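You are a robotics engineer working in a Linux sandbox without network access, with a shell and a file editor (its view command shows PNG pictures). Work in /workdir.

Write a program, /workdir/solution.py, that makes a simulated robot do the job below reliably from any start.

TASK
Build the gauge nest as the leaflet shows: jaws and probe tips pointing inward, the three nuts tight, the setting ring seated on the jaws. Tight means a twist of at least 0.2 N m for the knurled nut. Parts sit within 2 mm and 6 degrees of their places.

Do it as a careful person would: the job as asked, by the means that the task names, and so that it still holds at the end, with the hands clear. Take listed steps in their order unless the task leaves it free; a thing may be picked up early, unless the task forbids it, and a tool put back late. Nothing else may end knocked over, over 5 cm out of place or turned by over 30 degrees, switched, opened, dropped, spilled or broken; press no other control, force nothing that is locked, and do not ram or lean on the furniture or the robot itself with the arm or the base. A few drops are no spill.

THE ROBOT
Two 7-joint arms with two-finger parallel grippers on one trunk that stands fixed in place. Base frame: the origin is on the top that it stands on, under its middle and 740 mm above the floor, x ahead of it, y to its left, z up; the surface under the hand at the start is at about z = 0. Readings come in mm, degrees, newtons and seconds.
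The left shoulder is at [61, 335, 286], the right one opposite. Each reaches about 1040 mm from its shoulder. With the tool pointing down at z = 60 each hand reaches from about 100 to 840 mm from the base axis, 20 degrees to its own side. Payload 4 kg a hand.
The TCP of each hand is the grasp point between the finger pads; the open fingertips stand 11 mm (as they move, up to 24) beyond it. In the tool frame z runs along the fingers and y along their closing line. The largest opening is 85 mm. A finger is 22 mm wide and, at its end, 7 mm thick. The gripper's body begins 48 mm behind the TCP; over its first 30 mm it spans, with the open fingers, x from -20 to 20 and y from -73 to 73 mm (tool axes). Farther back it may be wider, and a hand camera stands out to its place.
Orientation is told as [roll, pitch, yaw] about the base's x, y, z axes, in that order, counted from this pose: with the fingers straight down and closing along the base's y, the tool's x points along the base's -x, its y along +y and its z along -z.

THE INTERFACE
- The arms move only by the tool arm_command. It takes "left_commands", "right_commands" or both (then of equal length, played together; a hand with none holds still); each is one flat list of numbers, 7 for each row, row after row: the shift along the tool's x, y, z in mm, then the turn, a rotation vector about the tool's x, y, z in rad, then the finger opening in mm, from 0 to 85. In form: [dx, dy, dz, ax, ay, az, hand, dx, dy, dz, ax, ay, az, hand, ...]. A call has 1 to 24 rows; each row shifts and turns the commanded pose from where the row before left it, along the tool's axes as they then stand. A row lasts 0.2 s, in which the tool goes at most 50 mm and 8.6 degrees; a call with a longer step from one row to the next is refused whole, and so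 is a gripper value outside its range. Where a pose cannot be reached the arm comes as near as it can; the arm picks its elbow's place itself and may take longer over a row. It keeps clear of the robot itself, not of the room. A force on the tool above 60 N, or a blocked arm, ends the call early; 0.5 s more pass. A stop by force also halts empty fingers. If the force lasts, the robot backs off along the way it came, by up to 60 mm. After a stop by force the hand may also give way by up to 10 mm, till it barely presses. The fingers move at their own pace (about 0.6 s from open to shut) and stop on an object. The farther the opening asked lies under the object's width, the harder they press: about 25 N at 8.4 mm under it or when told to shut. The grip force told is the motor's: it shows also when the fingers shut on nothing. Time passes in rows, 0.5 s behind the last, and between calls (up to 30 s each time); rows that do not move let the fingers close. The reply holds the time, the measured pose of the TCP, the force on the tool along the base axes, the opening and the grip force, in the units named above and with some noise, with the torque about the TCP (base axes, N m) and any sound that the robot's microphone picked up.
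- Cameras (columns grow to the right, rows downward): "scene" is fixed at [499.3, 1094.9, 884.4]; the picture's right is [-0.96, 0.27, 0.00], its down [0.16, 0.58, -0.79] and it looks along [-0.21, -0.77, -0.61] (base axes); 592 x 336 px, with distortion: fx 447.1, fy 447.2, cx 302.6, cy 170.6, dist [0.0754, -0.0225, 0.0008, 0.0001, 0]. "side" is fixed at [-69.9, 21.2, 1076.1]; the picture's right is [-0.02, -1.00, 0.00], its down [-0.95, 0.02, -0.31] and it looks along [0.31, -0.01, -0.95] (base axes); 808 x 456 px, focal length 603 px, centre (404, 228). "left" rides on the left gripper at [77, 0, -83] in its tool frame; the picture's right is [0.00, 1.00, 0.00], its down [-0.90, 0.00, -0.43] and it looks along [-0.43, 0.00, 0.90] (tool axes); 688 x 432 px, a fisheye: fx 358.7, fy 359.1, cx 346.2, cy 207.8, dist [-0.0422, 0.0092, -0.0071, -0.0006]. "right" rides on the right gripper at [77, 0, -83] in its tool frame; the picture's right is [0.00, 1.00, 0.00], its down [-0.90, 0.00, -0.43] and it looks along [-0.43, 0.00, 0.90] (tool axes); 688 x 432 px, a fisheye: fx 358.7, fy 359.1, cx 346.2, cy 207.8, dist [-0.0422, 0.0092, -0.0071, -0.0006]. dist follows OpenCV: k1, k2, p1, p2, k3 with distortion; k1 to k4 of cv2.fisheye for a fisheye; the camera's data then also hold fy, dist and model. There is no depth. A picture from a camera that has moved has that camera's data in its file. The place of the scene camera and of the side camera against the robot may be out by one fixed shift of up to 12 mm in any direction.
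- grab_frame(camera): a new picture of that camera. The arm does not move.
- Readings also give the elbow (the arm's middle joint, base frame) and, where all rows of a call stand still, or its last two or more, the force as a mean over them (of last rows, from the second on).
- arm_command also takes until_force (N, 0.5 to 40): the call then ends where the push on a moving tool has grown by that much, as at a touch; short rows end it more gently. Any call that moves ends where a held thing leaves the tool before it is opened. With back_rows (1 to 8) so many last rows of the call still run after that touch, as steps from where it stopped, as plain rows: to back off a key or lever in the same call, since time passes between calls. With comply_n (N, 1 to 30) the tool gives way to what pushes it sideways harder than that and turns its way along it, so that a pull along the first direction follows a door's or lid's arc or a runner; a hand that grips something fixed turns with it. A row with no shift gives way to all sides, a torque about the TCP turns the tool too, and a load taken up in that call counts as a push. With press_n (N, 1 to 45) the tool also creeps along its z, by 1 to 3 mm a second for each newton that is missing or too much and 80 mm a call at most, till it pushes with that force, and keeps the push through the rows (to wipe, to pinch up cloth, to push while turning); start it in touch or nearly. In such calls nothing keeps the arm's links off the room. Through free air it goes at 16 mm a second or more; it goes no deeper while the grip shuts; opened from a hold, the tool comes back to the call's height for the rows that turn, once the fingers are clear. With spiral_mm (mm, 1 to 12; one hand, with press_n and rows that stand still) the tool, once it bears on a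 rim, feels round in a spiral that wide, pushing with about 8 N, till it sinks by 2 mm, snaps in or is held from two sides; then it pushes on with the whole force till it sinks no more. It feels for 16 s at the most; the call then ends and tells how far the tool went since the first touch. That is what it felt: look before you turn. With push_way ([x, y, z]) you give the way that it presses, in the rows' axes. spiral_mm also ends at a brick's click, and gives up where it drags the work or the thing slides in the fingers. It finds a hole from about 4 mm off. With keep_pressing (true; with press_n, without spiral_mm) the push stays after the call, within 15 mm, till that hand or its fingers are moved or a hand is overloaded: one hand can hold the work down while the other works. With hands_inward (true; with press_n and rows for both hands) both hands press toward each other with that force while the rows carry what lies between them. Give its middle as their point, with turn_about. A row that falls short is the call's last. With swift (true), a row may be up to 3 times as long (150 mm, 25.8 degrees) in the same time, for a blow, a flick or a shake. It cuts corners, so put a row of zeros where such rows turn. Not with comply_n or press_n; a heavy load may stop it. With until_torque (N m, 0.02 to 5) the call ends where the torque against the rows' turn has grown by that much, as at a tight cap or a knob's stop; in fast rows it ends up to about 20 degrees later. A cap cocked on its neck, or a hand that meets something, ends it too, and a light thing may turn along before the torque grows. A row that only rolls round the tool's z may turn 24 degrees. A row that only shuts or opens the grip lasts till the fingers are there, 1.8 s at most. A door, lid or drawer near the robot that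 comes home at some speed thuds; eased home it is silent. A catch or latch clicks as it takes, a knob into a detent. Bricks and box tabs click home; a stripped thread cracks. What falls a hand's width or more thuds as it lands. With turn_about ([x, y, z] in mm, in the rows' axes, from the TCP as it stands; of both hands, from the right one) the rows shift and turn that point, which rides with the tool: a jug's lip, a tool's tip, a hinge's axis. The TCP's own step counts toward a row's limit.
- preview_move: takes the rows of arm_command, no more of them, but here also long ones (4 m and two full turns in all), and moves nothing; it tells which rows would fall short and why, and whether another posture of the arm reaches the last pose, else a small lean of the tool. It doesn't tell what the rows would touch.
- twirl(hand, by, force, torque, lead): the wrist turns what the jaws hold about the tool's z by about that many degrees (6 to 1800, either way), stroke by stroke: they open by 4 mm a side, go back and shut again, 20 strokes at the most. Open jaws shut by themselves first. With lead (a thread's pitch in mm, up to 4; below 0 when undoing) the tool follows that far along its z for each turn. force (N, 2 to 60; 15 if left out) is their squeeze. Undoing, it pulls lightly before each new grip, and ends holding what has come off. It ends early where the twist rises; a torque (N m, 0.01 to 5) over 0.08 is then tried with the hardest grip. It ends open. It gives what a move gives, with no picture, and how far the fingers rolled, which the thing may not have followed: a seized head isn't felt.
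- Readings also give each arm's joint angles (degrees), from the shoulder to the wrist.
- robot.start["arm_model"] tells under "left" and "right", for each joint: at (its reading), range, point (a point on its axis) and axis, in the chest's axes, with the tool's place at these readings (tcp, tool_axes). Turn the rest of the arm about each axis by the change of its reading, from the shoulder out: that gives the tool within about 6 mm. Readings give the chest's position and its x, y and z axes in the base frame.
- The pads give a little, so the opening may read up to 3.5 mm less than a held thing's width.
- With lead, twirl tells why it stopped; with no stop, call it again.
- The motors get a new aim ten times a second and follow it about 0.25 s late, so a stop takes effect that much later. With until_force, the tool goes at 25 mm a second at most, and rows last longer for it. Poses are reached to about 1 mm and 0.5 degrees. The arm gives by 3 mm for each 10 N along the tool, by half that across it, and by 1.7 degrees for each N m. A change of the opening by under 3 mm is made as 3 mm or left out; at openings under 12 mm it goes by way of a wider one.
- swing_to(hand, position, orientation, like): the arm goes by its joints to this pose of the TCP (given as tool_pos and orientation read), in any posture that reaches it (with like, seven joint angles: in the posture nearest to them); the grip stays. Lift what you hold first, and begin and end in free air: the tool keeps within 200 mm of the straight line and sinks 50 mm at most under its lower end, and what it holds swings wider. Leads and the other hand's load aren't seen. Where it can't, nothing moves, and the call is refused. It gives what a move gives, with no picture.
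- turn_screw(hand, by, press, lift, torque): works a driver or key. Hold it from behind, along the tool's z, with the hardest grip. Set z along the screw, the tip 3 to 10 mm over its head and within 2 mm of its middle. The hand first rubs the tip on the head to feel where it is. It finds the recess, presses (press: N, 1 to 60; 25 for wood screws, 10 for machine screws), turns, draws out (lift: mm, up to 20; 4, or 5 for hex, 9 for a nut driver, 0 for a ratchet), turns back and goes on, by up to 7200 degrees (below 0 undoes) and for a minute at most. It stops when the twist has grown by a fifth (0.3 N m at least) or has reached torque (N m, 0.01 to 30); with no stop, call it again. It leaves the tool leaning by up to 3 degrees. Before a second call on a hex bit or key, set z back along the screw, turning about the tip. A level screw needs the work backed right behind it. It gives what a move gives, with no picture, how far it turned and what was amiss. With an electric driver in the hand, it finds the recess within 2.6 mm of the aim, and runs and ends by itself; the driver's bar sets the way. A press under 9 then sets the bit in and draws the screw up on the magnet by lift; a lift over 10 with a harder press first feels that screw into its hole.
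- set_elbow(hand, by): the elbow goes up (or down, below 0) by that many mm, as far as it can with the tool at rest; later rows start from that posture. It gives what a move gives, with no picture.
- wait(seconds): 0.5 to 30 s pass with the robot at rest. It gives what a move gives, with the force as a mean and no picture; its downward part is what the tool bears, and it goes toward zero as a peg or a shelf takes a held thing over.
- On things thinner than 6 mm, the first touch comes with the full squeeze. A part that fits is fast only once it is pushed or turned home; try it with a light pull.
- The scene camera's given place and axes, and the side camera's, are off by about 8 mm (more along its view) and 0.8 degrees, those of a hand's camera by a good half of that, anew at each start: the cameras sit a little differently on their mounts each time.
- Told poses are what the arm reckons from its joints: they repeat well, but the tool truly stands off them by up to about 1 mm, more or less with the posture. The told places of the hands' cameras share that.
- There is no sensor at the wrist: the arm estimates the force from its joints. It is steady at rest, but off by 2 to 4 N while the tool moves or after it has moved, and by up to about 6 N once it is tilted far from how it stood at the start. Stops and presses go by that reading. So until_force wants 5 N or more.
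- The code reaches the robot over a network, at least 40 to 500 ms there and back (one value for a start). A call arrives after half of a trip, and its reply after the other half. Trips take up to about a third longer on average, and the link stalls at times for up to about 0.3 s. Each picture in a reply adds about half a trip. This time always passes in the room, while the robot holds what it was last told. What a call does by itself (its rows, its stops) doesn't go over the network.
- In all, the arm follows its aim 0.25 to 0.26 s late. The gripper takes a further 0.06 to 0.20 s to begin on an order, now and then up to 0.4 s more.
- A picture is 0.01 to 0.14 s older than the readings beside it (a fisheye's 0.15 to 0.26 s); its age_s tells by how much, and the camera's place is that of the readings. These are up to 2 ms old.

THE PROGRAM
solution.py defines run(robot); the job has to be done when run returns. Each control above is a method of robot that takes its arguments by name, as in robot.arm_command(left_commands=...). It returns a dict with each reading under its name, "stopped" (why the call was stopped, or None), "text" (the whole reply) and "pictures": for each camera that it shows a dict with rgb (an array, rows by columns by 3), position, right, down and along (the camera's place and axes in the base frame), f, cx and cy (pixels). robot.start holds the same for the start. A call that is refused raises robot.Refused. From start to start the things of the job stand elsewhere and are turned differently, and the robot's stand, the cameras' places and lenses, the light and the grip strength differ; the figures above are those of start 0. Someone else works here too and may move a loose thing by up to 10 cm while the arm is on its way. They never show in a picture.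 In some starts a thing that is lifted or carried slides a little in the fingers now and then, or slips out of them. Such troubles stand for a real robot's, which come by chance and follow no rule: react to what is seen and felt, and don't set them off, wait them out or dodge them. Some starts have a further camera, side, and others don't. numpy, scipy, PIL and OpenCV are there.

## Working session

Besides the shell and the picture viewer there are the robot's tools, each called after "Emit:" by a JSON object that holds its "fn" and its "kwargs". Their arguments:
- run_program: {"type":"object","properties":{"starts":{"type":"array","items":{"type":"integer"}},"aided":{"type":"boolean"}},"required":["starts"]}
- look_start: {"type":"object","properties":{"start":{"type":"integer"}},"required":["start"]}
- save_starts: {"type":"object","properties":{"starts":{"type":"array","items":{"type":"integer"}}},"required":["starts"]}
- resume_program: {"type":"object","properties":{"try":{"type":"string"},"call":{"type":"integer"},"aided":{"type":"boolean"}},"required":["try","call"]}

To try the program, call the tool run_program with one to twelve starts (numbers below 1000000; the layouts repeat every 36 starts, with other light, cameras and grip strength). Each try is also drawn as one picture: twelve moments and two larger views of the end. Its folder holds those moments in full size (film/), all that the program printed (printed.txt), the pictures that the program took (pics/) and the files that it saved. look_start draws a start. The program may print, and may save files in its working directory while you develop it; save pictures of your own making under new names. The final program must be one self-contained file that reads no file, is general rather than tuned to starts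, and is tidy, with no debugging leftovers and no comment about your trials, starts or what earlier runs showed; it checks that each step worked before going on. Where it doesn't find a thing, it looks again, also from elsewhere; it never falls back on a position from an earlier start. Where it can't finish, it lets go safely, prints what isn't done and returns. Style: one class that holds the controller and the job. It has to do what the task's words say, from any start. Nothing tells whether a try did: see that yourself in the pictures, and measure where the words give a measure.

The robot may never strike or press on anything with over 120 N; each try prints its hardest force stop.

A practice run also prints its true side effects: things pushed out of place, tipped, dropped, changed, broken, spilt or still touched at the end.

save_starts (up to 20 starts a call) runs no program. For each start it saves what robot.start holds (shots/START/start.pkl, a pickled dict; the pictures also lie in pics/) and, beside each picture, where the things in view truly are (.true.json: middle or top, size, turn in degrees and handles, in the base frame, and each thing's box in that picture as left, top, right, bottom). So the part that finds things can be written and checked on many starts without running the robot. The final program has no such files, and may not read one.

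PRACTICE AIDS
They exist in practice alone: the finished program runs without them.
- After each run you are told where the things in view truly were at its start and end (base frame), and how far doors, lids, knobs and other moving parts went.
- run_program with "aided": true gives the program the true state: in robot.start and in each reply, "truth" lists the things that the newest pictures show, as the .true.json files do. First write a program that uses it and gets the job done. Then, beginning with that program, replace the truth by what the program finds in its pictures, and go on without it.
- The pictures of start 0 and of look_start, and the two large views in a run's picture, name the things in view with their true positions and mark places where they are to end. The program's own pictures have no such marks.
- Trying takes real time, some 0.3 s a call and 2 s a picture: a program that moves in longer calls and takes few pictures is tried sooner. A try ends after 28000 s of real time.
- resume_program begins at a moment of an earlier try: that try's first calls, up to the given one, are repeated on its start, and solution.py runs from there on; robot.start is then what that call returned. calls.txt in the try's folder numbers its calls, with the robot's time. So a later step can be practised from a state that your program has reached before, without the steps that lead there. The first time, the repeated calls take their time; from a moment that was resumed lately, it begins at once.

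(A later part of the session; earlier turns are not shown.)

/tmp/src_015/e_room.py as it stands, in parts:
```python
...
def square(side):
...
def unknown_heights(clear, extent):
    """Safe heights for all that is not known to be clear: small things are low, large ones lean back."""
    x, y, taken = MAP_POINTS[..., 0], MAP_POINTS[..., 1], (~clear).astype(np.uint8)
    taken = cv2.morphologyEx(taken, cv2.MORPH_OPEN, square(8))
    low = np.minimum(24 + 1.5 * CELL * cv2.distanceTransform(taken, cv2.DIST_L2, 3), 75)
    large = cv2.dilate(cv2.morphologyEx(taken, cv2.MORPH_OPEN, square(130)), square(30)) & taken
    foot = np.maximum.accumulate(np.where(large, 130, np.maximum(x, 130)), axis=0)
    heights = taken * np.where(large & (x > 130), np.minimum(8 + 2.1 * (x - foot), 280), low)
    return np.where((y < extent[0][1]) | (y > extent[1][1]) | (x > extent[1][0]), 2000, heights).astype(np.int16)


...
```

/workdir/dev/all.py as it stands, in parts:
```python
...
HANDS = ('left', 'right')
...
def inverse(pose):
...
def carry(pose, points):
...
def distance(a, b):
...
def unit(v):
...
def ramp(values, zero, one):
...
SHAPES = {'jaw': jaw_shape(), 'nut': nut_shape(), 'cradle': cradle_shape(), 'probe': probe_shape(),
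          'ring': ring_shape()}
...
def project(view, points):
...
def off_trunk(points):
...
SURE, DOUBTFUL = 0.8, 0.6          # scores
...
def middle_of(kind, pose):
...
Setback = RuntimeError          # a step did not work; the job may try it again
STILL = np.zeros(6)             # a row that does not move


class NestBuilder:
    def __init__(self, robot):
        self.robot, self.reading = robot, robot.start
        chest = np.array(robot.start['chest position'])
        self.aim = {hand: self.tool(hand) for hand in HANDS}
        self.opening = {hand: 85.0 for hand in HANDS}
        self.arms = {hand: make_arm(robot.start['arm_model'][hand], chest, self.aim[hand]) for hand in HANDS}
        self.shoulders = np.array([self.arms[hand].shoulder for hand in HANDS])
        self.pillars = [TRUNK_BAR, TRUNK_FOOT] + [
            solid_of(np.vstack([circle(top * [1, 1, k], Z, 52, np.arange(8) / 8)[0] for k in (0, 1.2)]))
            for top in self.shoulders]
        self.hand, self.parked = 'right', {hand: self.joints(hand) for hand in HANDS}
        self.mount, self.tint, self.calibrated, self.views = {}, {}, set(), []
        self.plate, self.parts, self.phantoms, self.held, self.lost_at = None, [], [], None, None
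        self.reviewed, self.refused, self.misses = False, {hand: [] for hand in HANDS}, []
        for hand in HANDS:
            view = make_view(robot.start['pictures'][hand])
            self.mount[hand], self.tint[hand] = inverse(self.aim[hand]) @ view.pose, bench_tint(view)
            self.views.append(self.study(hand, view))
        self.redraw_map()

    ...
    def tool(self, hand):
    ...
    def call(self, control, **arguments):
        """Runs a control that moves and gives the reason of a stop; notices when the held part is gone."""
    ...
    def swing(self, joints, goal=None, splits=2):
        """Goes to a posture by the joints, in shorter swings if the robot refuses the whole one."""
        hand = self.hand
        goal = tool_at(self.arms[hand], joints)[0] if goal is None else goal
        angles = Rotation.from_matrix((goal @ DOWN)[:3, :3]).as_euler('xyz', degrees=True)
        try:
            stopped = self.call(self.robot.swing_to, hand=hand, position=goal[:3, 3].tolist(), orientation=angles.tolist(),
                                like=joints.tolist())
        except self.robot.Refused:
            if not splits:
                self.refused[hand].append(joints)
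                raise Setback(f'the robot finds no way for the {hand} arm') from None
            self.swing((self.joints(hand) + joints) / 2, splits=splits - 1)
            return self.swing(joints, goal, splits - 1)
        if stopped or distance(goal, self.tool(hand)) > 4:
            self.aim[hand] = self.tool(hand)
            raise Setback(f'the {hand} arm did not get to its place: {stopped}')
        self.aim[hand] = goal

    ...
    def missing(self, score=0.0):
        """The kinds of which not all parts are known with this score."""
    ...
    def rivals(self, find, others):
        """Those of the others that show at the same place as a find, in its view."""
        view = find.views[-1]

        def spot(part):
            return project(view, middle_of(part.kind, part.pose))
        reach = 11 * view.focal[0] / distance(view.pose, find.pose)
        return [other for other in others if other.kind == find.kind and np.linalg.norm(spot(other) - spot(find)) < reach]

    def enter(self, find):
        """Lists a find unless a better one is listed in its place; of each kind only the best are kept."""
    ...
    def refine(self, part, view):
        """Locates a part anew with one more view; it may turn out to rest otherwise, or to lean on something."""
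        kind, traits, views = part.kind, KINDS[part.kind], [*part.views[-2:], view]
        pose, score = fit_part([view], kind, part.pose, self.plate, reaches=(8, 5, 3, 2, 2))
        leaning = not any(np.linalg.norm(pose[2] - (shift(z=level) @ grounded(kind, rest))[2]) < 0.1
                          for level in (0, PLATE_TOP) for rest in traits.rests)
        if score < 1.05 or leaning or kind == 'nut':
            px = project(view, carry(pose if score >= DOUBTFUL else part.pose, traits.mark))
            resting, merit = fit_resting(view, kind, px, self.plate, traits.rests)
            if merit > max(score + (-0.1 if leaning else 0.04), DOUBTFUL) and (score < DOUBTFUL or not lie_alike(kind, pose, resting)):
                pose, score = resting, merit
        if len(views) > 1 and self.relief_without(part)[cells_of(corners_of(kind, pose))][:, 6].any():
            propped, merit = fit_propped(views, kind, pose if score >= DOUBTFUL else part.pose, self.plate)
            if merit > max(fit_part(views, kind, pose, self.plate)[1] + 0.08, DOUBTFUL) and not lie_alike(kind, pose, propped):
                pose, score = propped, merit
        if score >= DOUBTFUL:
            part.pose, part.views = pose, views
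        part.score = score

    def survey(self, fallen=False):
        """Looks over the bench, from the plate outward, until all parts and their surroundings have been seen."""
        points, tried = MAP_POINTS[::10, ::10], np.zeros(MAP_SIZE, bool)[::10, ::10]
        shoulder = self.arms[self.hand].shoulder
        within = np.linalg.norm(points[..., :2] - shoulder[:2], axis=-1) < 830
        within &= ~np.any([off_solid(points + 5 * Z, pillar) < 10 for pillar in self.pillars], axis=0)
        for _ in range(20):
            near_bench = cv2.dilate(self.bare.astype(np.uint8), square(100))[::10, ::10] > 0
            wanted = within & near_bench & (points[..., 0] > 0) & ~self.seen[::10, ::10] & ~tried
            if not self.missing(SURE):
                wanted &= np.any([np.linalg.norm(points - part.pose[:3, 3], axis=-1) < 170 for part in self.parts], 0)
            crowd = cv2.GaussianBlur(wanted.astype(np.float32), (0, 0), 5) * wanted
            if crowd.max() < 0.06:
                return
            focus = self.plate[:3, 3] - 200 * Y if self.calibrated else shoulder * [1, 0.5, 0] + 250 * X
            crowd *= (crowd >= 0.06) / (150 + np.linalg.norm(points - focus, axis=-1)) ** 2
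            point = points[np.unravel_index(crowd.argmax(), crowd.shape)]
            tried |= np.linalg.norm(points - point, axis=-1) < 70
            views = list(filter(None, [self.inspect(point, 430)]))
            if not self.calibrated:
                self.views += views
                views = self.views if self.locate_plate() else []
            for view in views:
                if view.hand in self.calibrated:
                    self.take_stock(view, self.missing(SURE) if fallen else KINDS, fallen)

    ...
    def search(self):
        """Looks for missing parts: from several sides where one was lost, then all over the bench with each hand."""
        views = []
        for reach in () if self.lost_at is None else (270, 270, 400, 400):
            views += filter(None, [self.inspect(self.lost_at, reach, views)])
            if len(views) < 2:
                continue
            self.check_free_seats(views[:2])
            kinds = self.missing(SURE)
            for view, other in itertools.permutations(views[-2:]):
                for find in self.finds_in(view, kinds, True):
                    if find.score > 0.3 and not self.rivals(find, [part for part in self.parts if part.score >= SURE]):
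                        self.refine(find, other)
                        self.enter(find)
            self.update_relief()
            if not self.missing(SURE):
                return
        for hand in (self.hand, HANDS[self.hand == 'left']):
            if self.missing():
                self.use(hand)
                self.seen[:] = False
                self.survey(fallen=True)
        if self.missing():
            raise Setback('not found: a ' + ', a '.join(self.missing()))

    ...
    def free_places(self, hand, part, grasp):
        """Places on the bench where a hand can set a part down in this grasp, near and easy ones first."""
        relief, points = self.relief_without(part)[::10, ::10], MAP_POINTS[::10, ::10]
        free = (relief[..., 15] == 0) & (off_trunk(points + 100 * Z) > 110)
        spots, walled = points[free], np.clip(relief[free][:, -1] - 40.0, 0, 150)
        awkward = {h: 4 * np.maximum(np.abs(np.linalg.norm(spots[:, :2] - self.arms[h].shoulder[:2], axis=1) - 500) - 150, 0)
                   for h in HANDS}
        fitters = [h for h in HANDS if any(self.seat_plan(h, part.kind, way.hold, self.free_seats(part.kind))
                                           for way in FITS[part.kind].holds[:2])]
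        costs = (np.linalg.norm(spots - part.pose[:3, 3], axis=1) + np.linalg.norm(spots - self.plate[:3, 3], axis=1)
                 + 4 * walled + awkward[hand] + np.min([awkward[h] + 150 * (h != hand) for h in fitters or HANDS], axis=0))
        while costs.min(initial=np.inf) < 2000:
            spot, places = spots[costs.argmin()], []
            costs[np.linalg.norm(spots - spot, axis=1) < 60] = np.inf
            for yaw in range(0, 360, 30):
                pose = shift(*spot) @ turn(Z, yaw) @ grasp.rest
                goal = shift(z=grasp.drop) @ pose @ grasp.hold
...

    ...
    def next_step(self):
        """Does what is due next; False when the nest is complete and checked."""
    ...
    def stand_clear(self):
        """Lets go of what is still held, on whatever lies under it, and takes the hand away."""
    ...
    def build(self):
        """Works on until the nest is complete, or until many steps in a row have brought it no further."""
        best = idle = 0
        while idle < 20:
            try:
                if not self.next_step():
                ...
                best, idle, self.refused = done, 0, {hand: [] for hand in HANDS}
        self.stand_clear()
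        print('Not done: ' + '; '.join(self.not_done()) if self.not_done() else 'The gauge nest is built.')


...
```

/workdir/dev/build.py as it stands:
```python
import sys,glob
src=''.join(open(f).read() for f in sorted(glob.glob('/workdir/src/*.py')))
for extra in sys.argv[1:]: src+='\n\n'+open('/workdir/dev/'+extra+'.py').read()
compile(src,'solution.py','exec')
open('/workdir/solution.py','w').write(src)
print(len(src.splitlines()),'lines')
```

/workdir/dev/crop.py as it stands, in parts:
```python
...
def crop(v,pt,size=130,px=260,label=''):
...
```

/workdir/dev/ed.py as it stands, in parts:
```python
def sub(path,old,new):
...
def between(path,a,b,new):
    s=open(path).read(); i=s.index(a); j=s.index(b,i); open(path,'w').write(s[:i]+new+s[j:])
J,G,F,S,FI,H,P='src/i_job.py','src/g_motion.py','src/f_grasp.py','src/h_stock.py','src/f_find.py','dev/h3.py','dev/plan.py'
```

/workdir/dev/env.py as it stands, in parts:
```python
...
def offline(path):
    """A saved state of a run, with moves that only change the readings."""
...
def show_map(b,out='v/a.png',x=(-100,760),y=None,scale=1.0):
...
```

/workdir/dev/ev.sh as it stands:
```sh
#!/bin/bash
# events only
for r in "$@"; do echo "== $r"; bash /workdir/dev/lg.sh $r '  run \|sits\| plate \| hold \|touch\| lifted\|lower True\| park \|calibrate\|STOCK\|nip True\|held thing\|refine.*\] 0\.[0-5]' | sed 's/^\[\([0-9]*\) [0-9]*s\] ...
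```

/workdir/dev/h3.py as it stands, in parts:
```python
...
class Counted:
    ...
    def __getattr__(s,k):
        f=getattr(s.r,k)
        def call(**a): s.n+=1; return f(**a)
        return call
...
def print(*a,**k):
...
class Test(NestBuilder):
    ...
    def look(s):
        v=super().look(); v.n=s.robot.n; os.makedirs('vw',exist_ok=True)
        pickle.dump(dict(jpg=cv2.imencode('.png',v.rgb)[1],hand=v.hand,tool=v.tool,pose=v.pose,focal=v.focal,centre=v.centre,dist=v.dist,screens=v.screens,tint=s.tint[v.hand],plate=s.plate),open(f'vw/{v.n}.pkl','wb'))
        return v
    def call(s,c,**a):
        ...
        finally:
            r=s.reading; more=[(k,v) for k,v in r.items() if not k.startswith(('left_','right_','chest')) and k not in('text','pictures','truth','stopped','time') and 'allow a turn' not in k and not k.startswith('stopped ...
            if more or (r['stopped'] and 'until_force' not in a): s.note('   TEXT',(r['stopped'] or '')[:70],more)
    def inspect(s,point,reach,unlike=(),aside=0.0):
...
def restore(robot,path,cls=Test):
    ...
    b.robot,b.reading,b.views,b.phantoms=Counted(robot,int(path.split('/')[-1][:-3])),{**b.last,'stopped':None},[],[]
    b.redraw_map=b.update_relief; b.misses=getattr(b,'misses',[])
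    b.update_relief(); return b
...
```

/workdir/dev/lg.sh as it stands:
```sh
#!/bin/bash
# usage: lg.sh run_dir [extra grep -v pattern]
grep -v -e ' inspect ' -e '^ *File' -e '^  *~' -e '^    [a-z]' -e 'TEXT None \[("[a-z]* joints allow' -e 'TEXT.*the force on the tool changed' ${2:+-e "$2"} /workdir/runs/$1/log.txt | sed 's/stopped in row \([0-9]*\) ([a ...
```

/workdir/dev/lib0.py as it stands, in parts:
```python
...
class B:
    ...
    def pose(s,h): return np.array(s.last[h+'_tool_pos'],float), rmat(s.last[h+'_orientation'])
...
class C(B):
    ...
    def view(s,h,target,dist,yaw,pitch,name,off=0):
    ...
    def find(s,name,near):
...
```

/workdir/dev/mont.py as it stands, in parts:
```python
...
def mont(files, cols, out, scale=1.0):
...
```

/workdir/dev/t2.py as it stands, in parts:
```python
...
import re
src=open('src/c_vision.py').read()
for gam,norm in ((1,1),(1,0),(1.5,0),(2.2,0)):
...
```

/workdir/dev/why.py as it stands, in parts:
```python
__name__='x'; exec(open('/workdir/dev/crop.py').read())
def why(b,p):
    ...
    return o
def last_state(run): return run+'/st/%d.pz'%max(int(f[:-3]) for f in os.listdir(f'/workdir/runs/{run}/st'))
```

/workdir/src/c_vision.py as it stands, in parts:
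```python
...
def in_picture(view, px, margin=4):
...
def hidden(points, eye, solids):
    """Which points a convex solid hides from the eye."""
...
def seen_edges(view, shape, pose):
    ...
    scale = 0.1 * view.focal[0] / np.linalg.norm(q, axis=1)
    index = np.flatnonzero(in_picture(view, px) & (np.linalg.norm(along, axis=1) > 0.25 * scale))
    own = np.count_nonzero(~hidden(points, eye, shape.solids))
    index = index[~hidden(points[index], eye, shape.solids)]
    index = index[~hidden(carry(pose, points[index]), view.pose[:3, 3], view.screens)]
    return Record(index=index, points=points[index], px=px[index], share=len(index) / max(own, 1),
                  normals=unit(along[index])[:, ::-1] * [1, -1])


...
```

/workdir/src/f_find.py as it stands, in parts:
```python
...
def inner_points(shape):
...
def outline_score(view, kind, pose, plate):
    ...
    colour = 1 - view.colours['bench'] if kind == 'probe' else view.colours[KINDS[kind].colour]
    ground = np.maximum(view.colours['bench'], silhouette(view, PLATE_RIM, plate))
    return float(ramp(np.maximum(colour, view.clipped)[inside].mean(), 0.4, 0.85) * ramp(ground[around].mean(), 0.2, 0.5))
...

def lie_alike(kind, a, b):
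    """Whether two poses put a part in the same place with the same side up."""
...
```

View /workdir/v/a.png

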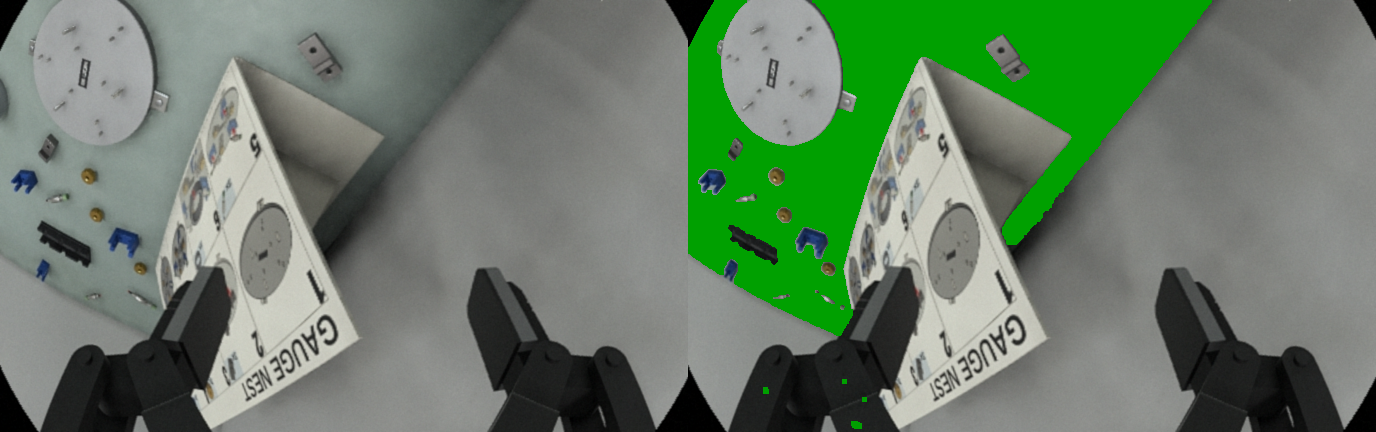

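```bash
cd /workdir && cat dev/ed.py && cat > dev/q.py <<'EOF'
exec(open('dev/ed.py').read())
sub('src/e_room.py','''    large = cv2.dilate(cv2.morphologyEx(taken, cv2.MORPH_OPEN, square(130)), square(30)) & taken
    foot = np.maximum.accumulate(np.where(large, 130, np.maximum(x, 130)), axis=0)
    heights = taken * np.where(large & (x > 130), np.minimum(8 + 2.1 * (x - foot), 280), low)
''','''    whole = taken | (cv2.morphologyEx(clear.astype(np.uint8), cv2.MORPH_OPEN, square(20)) == 0)
    large = cv2.morphologyEx(whole, cv2.MORPH_OPEN, square(130))
    for _ in range(5):
        large = cv2.dilate(large, square(20)) & whole
    foot = np.maximum.accumulate(np.where(large, 130, np.maximum(x, 130)), axis=0)
    heights = np.where(large & (x > 130), np.minimum(8 + 2.1 * (x - foot), 280), taken * low)
''')
sub('src/c_vision.py','''    index = np.flatnonzero(in_picture(view, px) & (np.linalg.norm(along, axis=1) > 0.25 * scale))
    own = np.count_nonzero(~hidden(points, eye, shape.solids))
    index = index[~hidden(points[index], eye, shape.solids)]
    index = index[~hidden(carry(pose, points[index]), view.pose[:3, 3], view.screens)]
    return Record(index=index, points=points[index], px=px[index], share=len(index) / max(own, 1),
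''','''    own = np.flatnonzero((np.linalg.norm(along, axis=1) > 0.25 * scale) & ~hidden(points, eye, shape.solids))
    index = own[in_picture(view, px[own])]
    index = index[~hidden(carry(pose, points[index]), view.pose[:3, 3], view.screens)]
    return Record(index=index, points=points[index], px=px[index], share=len(index) / max(len(own), 1),
''')
sub('src/f_find.py','''    ground = np.maximum(''','''    if kind == 'jaw':          # its upright faces mirror the bench, darkly
        light = view.image.mean(2)
        colour = np.maximum(colour, ramp(light / np.median(light[around]), 0.65, 0.5))
    ground = np.maximum(''')
sub('src/f_find.py','''def lie_alike(''','''def collide(a, b):
    """Whether two parts would stand inside each other."""
    for one, other in ((a, b), (b, a)):
        points = carry(inverse(other.pose) @ one.pose, inner_points(SHAPES[one.kind]))
        if any((points @ solid[:, :3].T + solid[:, 3] < -2).all(1).any() for solid in SHAPES[other.kind].solids):
            return True
    return False


def lie_alike(''')
EOF
python3 dev/q.py; ls -d runs/*/st | wc -l; ls -d runs/*/st | tr '\n' ' ' | sed 's/runs\///g; s/\/st//g; s/_start/_/g'
```

```text
def sub(path,old,new):
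    s=open(path).read(); assert s.count(old)==1,(path,old[:40],s.count(old)); open(path,'w').write(s.replace(old,new))
def between(path,a,b,new):
    s=open(path).read(); i=s.index(a); j=s.index(b,i); open(path,'w').write(s[:i]+new+s[j:])
J,G,F,S,FI,H,P='src/i_job.py','src/g_motion.py','src/f_grasp.py','src/h_stock.py','src/f_find.py','dev/h3.py','dev/plan.py'
48
012_9 014_0 014_1 014_9 015_0 015_1 015_9 021_11 021_13 021_18 021_2 021_25 021_26 021_28 021_30 021_34 022_11 022_13 022_28 022_30 022_34 022_37 022_39 022_40 022_41 022_42 023_44 023_45 023_46 023_47 023_48 023_49 023_50 023_51 024_46 025_48 026_51 027_44 028_52 028_53 029_54 029_55 029_56 029_57 029_58 029_59 029_60 029_61 
```

```bash
cd /workdir && cat > dev/q.py <<'EOF'
__name__='x'; exec(open('/workdir/dev/crop.py').read())
ims=[]
for r in '021_2 021_18 021_25 021_26 022_11 022_13 022_28 022_30 022_34 022_37 022_39 022_40 022_41 022_42 023_44 023_45 023_47 023_49 023_50 023_51 029_54 029_55 029_57 029_61'.split():
    run=r.replace('_','_start'); n=sorted(int(f[:-3]) for f in os.listdir(f'runs/{run}/st'))[1]
    b=offline(f'{run}/st/{n}.pz'); im=show_map(b,None,scale=0.5); im=cv2.resize(im,(300,215),interpolation=cv2.INTER_NEAREST); cv2.putText(im,r,(2,205),0,.45,(255,255,255)); ims.append(im)
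mont(ims,4,'v/a.png')
EOF
python3 dev/q.py
```

```text
(no output)
```

View /workdir/v/a.png

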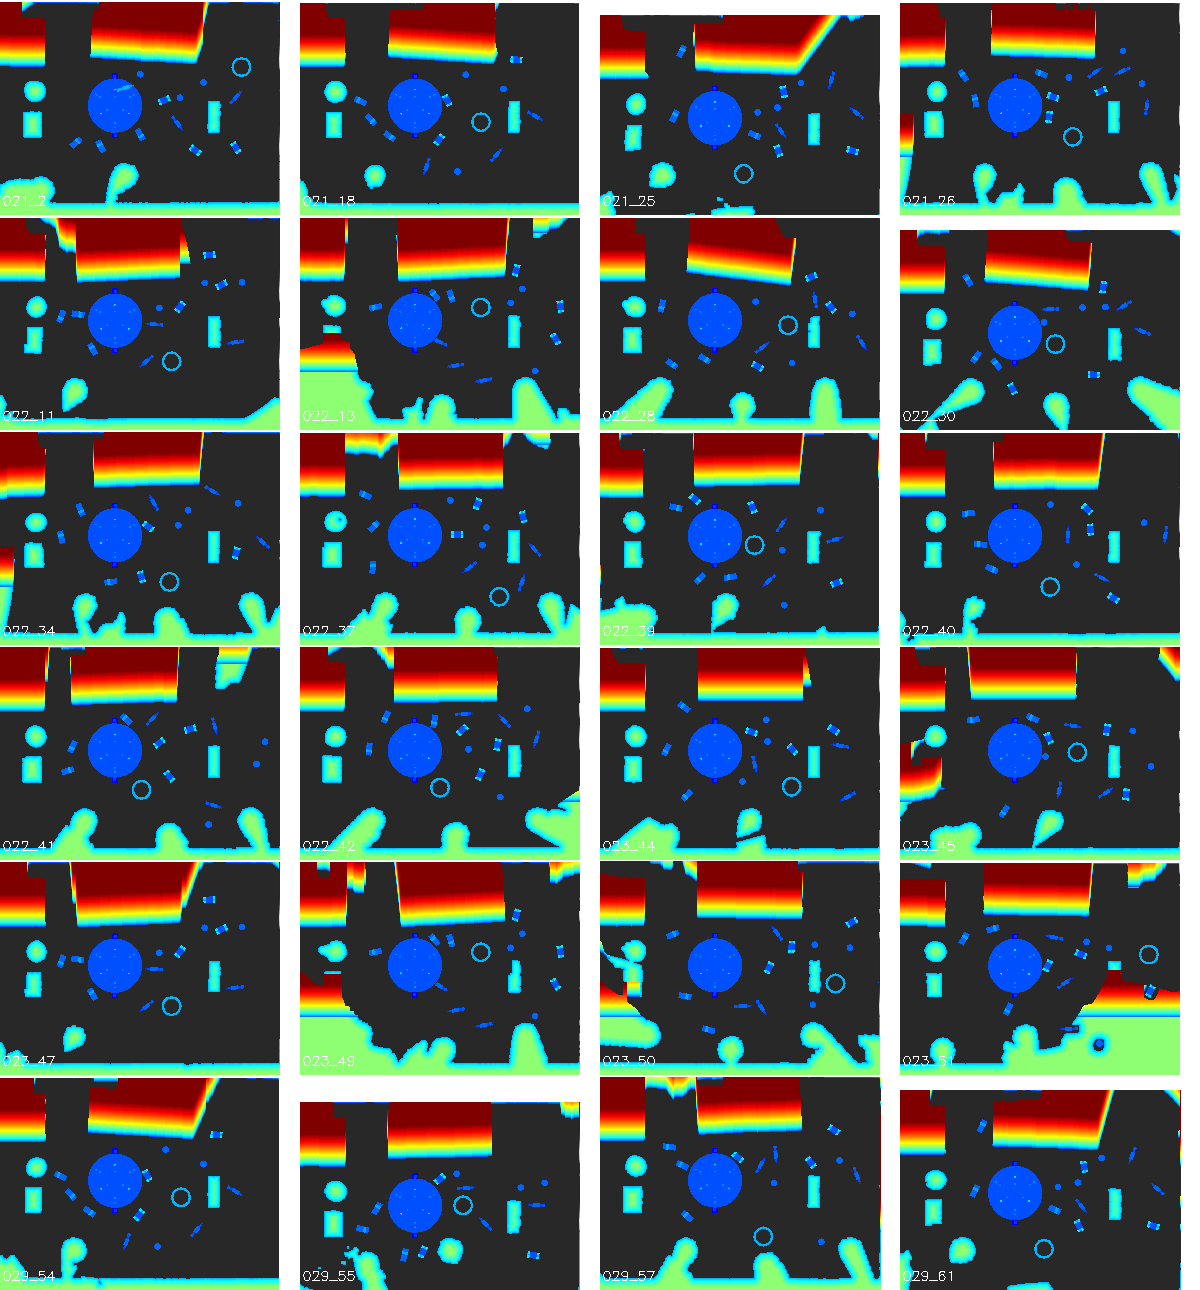

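```bash
cd /workdir && cat > dev/q.py <<'EOF'
exec(open('dev/ed.py').read())
sub('src/e_room.py','''    foot = np.maximum.accumulate(np.where(large, 130, np.maximum(x, 130)), axis=0)
''','''    foot = cv2.erode(np.maximum.accumulate(np.where(large, 130, np.maximum(x, 130)), axis=0), np.ones((1, 21)))
''')
sub(S,'''        """Those of the others that show at the same place as a find, in its view."""''','''        """Those of the others that stand in a find's way, or show at its place in its view."""''')
sub(S,'''        return [other for other in others if other.kind == find.kind and np.linalg.norm(spot(other) - spot(find)) < reach]
''','''        return [other for other in others if other is not find and (
            collide(other, find) or other.kind == find.kind and np.linalg.norm(spot(other) - spot(find)) < reach)]
''')
sub(S,'''        if score >= DOUBTFUL:
            part.pose, part.views = pose, views
        part.score = score
''','''        if score >= DOUBTFUL:
            part.pose, part.views = pose, views
        part.score = score * all(other.seat is None for other in self.rivals(part, self.parts))
''')
sub(S,'''        view = find.views[-1]

        def spot(part):
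            return project(view, middle_of(part.kind, part.pose))
        reach = 11 * view.focal[0] / distance(view.pose, find.pose)
        return [other for other in others if other is not find and (
            collide(other, find) or other.kind == find.kind and np.linalg.norm(spot(other) - spot(find)) < reach)]
''','''        def in_line(other, eye):
            sights = unit(np.array([middle_of(part.kind, part.pose) for part in (find, other)]) - eye[:3, 3])
            return other.kind == find.kind and np.linalg.norm(sights[0] - sights[1]) * distance(eye, find.pose) < 11
        return [other for other in others if other is not find
                and (collide(other, find) or any(in_line(other, view.pose) for view in find.views[-1:]))]
''')
sub(S,"(points[..., 0] > 0)","(points[..., 0] > -60 * fallen)")
sub(S,'''        if self.missing():
            raise Setback('not found''','''        if self.missing():
            self.patience -= 12
            raise Setback('not found''')
sub(G,'''        if stopped or distance(goal, self.tool(hand)) > 4:
            self.aim[hand] = self.tool(hand)
''','''        if stopped or distance(goal, self.tool(hand)) > 4:
            self.aim[hand] = self.tool(hand)
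            self.refused[hand].append(joints)
''')
sub(G,'''self.reviewed, self.refused, self.misses = False, {hand: [] for hand in HANDS}, []''','''self.reviewed, self.refused, self.misses, self.patience = False, {hand: [] for hand in HANDS}, [], PATIENCE''')
sub(G,'''STILL = np.zeros(6)             # a row that does not move
''','''STILL = np.zeros(6)             # a row that does not move
PATIENCE = 40                   # so many steps in a row may bring the nest no further
''')
between(J,'        best = idle = 0\n','        self.stand_clear()\n','''        best = 0
        while self.patience > 0:
            try:
                if not self.next_step():
                    break
            except (Setback, self.robot.Refused) as setback:
                print('Setback:', setback)
            done = sum((part.seat is not None) + part.tight for part in self.parts)
            self.patience -= 1
            if done > best:
                best, self.patience, self.refused = done, PATIENCE, {hand: [] for hand in HANDS}
''')
sub(H,'''        def call(**a): s.n+=1; return f(**a)''','''        def call(**a): s.n+=1; s.last=f(**a); return s.last''')
sub(H,"plate=s.plate),open","plate=s.plate,truth=s.robot.last.get('truth'),parts=[Record(**{**vars(p),'views':[]}) for p in s.parts]),open")
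sub(H,"""            if more or (r""","""            more=[m for m in more if m[0]!='stops so far']
            if more or (r""")
sub(H,"b.misses=getattr(b,'misses',[])","b.misses=getattr(b,'misses',[]); b.patience=40")
EOF
python3 dev/q.py; W=120 bash dev/ev.sh 029_start59 029_start55 | grep -v ' rf ' | head -90
```

```text
== 029_start59

22 P right jaw [221 318 0.] tilt 0 w 22 cost 68 seat 0
36 rel [391 211 12.] 0
40 P right jaw [464 60 -0.] tilt 0 w 22 cost 68 seat 1
50 ! TOSSED jaw [428 102 106.]
68 P left jaw [454 321 0.] tilt 0 w 22 cost 159 seat 2
90 ! TOSSED jaw [429 297 97.]
108 P left jaw [463 296 0.] tilt 0 w 22 cost 65 seat 2
122 rel [312 166 12.] 2
126 P left jaw [409 63 11.] tilt 30 w 49 cost 83 MOVE
130 ! a jaw is no longer where it was seen
130 P left jaw [252 -168 -0.] tilt 0 w 22 cost 88 seat 1
135 ! a jaw is no longer where it was seen
147 P left jaw [393 67 29.] tilt 18 w 22 cost 390 MOVE
151 ! a jaw is no longer where it was seen
163 P left jaw [392 67 35.] tilt 55 w 22 cost 125 MOVE
167 ! a jaw is no longer where it was seen
176 P left jaw [390 66 24.] tilt 16 w 22 cost 404 MOVE
180 ! a jaw lies otherwise than it seemed from afar
180 P left jaw [396 84 11.] tilt 0 w 49 cost 470 MOVE
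184 ! a jaw is no longer where it was seen
193 P left jaw [272 -134 27.] tilt 0 w 49 cost 69 MOVE
197 ! a jaw is no longer where it was seen
213 ! no way to grasp a jaw
213 P left jaw [335 -156 11.] tilt 8 w 49 cost 382 MOVE
217 ! a jaw is no longer where it was seen
227 P right jaw [332 -156 27.] tilt 34 w 49 cost 119 MOVE
234 ! a jaw is no longer where it was seen
249 ! a jaw is no longer where it was seen
255 P right jaw [251 -155 11.] tilt 8 w 49 cost 382 MOVE
259 ! a jaw is no longer where it was seen
261 END ['1 x fit a jaw', '3 x fit a nut', '3 x fit a cradle', '3 x fit a probe', '1 x fit a ring', '3 x tighten
== 029_start55

25 P right jaw [226 -36 0.] tilt 0 w 22 cost 69 seat 0
36 ! TOSSED jaw [226 -40 113.]
42 P left jaw [40 -146 -0.] tilt 0 w 22 cost 157 seat 1
70 rel [212 -142 12.] 1
74 P left jaw [143 21 0.] tilt 8 w 49 cost 59 MOVE
85 rel [280 -20 0.] None
87 P left jaw [280 -20 0.] tilt 0 w 22 cost 55 seat 0
97 ! a jaw slipped out of the fingers
111 P left jaw [263 -179 23.] tilt 27 w 49 cost 122 MOVE
122 ! the robot finds no way for the left arm
126 rel [340 20 0.] None
128 P left jaw [340 20 0.] tilt 0 w 22 cost 103 seat 0
141 ! TOSSED jaw [298 -62 107.]
156 P left jaw [230 31 11.] tilt 27 w 49 cost 75 MOVE
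160 ! a jaw is no longer where it was seen
166 P left jaw [231 30 11.] tilt 54 w 49 cost 153 MOVE
177 rel [220 0 0.] None
179 P left jaw [220 0 0.] tilt 0 w 22 cost 66 seat 0
188 ! a jaw slipped out of the fingers
200 P left jaw [280 -154 12.] tilt 0 w 22 cost 81 seat 0
214 rel [290 -189 12.] 0
221 ! a jaw is no longer where it was seen
227 P left jaw [191 28 11.] tilt 0 w 49 cost 330 MOVE
235 ! a jaw slipped out of the fingers
247 P left jaw [191 28 11.] tilt 0 w 49 cost 335 MOVE
259 rel [-40 -160 11.] None
261 P left jaw [-40 -160 11.] tilt 27 w 49 cost 89 MOVE
266 ! a jaw is no longer where it was seen
277 P left jaw [-40 -160 11.] tilt 27 w 49 cost 233 MOVE
282 ! a jaw is no longer where it was seen
290 P left jaw [-40 -159 11.] tilt 8 w 49 cost 333 MOVE
301 rel [-40 -160 11.] None
303 P left jaw [-40 -160 11.] tilt 8 w 49 cost 328 MOVE
314 rel [-40 -160 11.] None
316 P left jaw [-40 -160 11.] tilt 8 w 49 cost 328 MOVE
327 rel [-40 -160 11.] None
329 P left jaw [-40 -160 11.] tilt 8 w 49 cost 328 MOVE
340 rel [-40 -160 11.] None
342 P left jaw [-40 -160 11.] tilt 8 w 49 cost 328 MOVE
353 rel [-40 -160 11.] None
355 P left jaw [-40 -160 11.] tilt 8 w 49 cost 328 MOVE
366 rel [-40 -160 11.] None
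368 P left jaw [-40 -160 11.] tilt 8 w 49 cost 328 MOVE
379 rel [-40 -160 11.] None
381 P left jaw [-40 -160 11.] tilt 8 w 49 cost 328 MOVE
392 rel [-40 -160 11.] None
394 P left jaw [-40 -160 11.] tilt 8 w 49 cost 328 MOVE
405 rel [-40 -160 11.] None
407 P left jaw [-40 -160 11.] tilt 8 w 49 cost 328 MOVE
418 rel [-40 -160 11.] None
423 END ['1 x fit a jaw', '3 x fit a nut', '3 x fit a cradle', '3 x fit a probe', '1 x fit a ring', '3 x tighten
```

```bash
cd /workdir && cat > dev/q.py <<'EOF'
exec(open('dev/ed.py').read())
sub(J,'''        free = (relief[..., 15] == 0) & (off_trunk(points + 100 * Z) > 110)
''','''        free = (relief[..., 15] == 0) & (off_trunk(points + 100 * Z) > 110) & (points[..., 0] > 90)
        free &= np.linalg.norm(points - part.pose[:3, 3] * [1, 1, 0], axis=-1) > 30
''')
EOF
python3 dev/q.py; python3 dev/build.py base h3; cat dev/turn.sh; bash dev/turn.sh 20 2>&1 | tail -5
```

```text
2165 lines
export OMP_NUM_THREADS=1 OPENBLAS_NUM_THREADS=1; cd /workdir
(python3 dev/turn.py 0 2 "$@" > /tmp/a.txt 2>&1 & python3 dev/turn.py 1 2 "$@" > /tmp/b.txt 2>&1; wait); cat /tmp/a.txt /tmp/b.txt | sort -k2n > /tmp/turn.txt; grep -c ^OK /tmp/turn.txt
297
```

```bash
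cd /workdir && wc -l /tmp/turn.txt; grep -v ^OK /tmp/turn.txt | cut -c1-260 | head
```

```text
300 /tmp/turn.txt
BAD 41 2 jaw r2 [ 341. -286.] z12 1s p[t0 w14 c35 u0] <no way to grasp a jaw>
BAD 58 13 jaw r2 [378. 137.] z12 1s p[t0 w14 c56 u0] <no way to grasp a jaw>
BAD 90 21 jaw r4 [526. 420.] z0 0s <no way to grasp a jaw>
```

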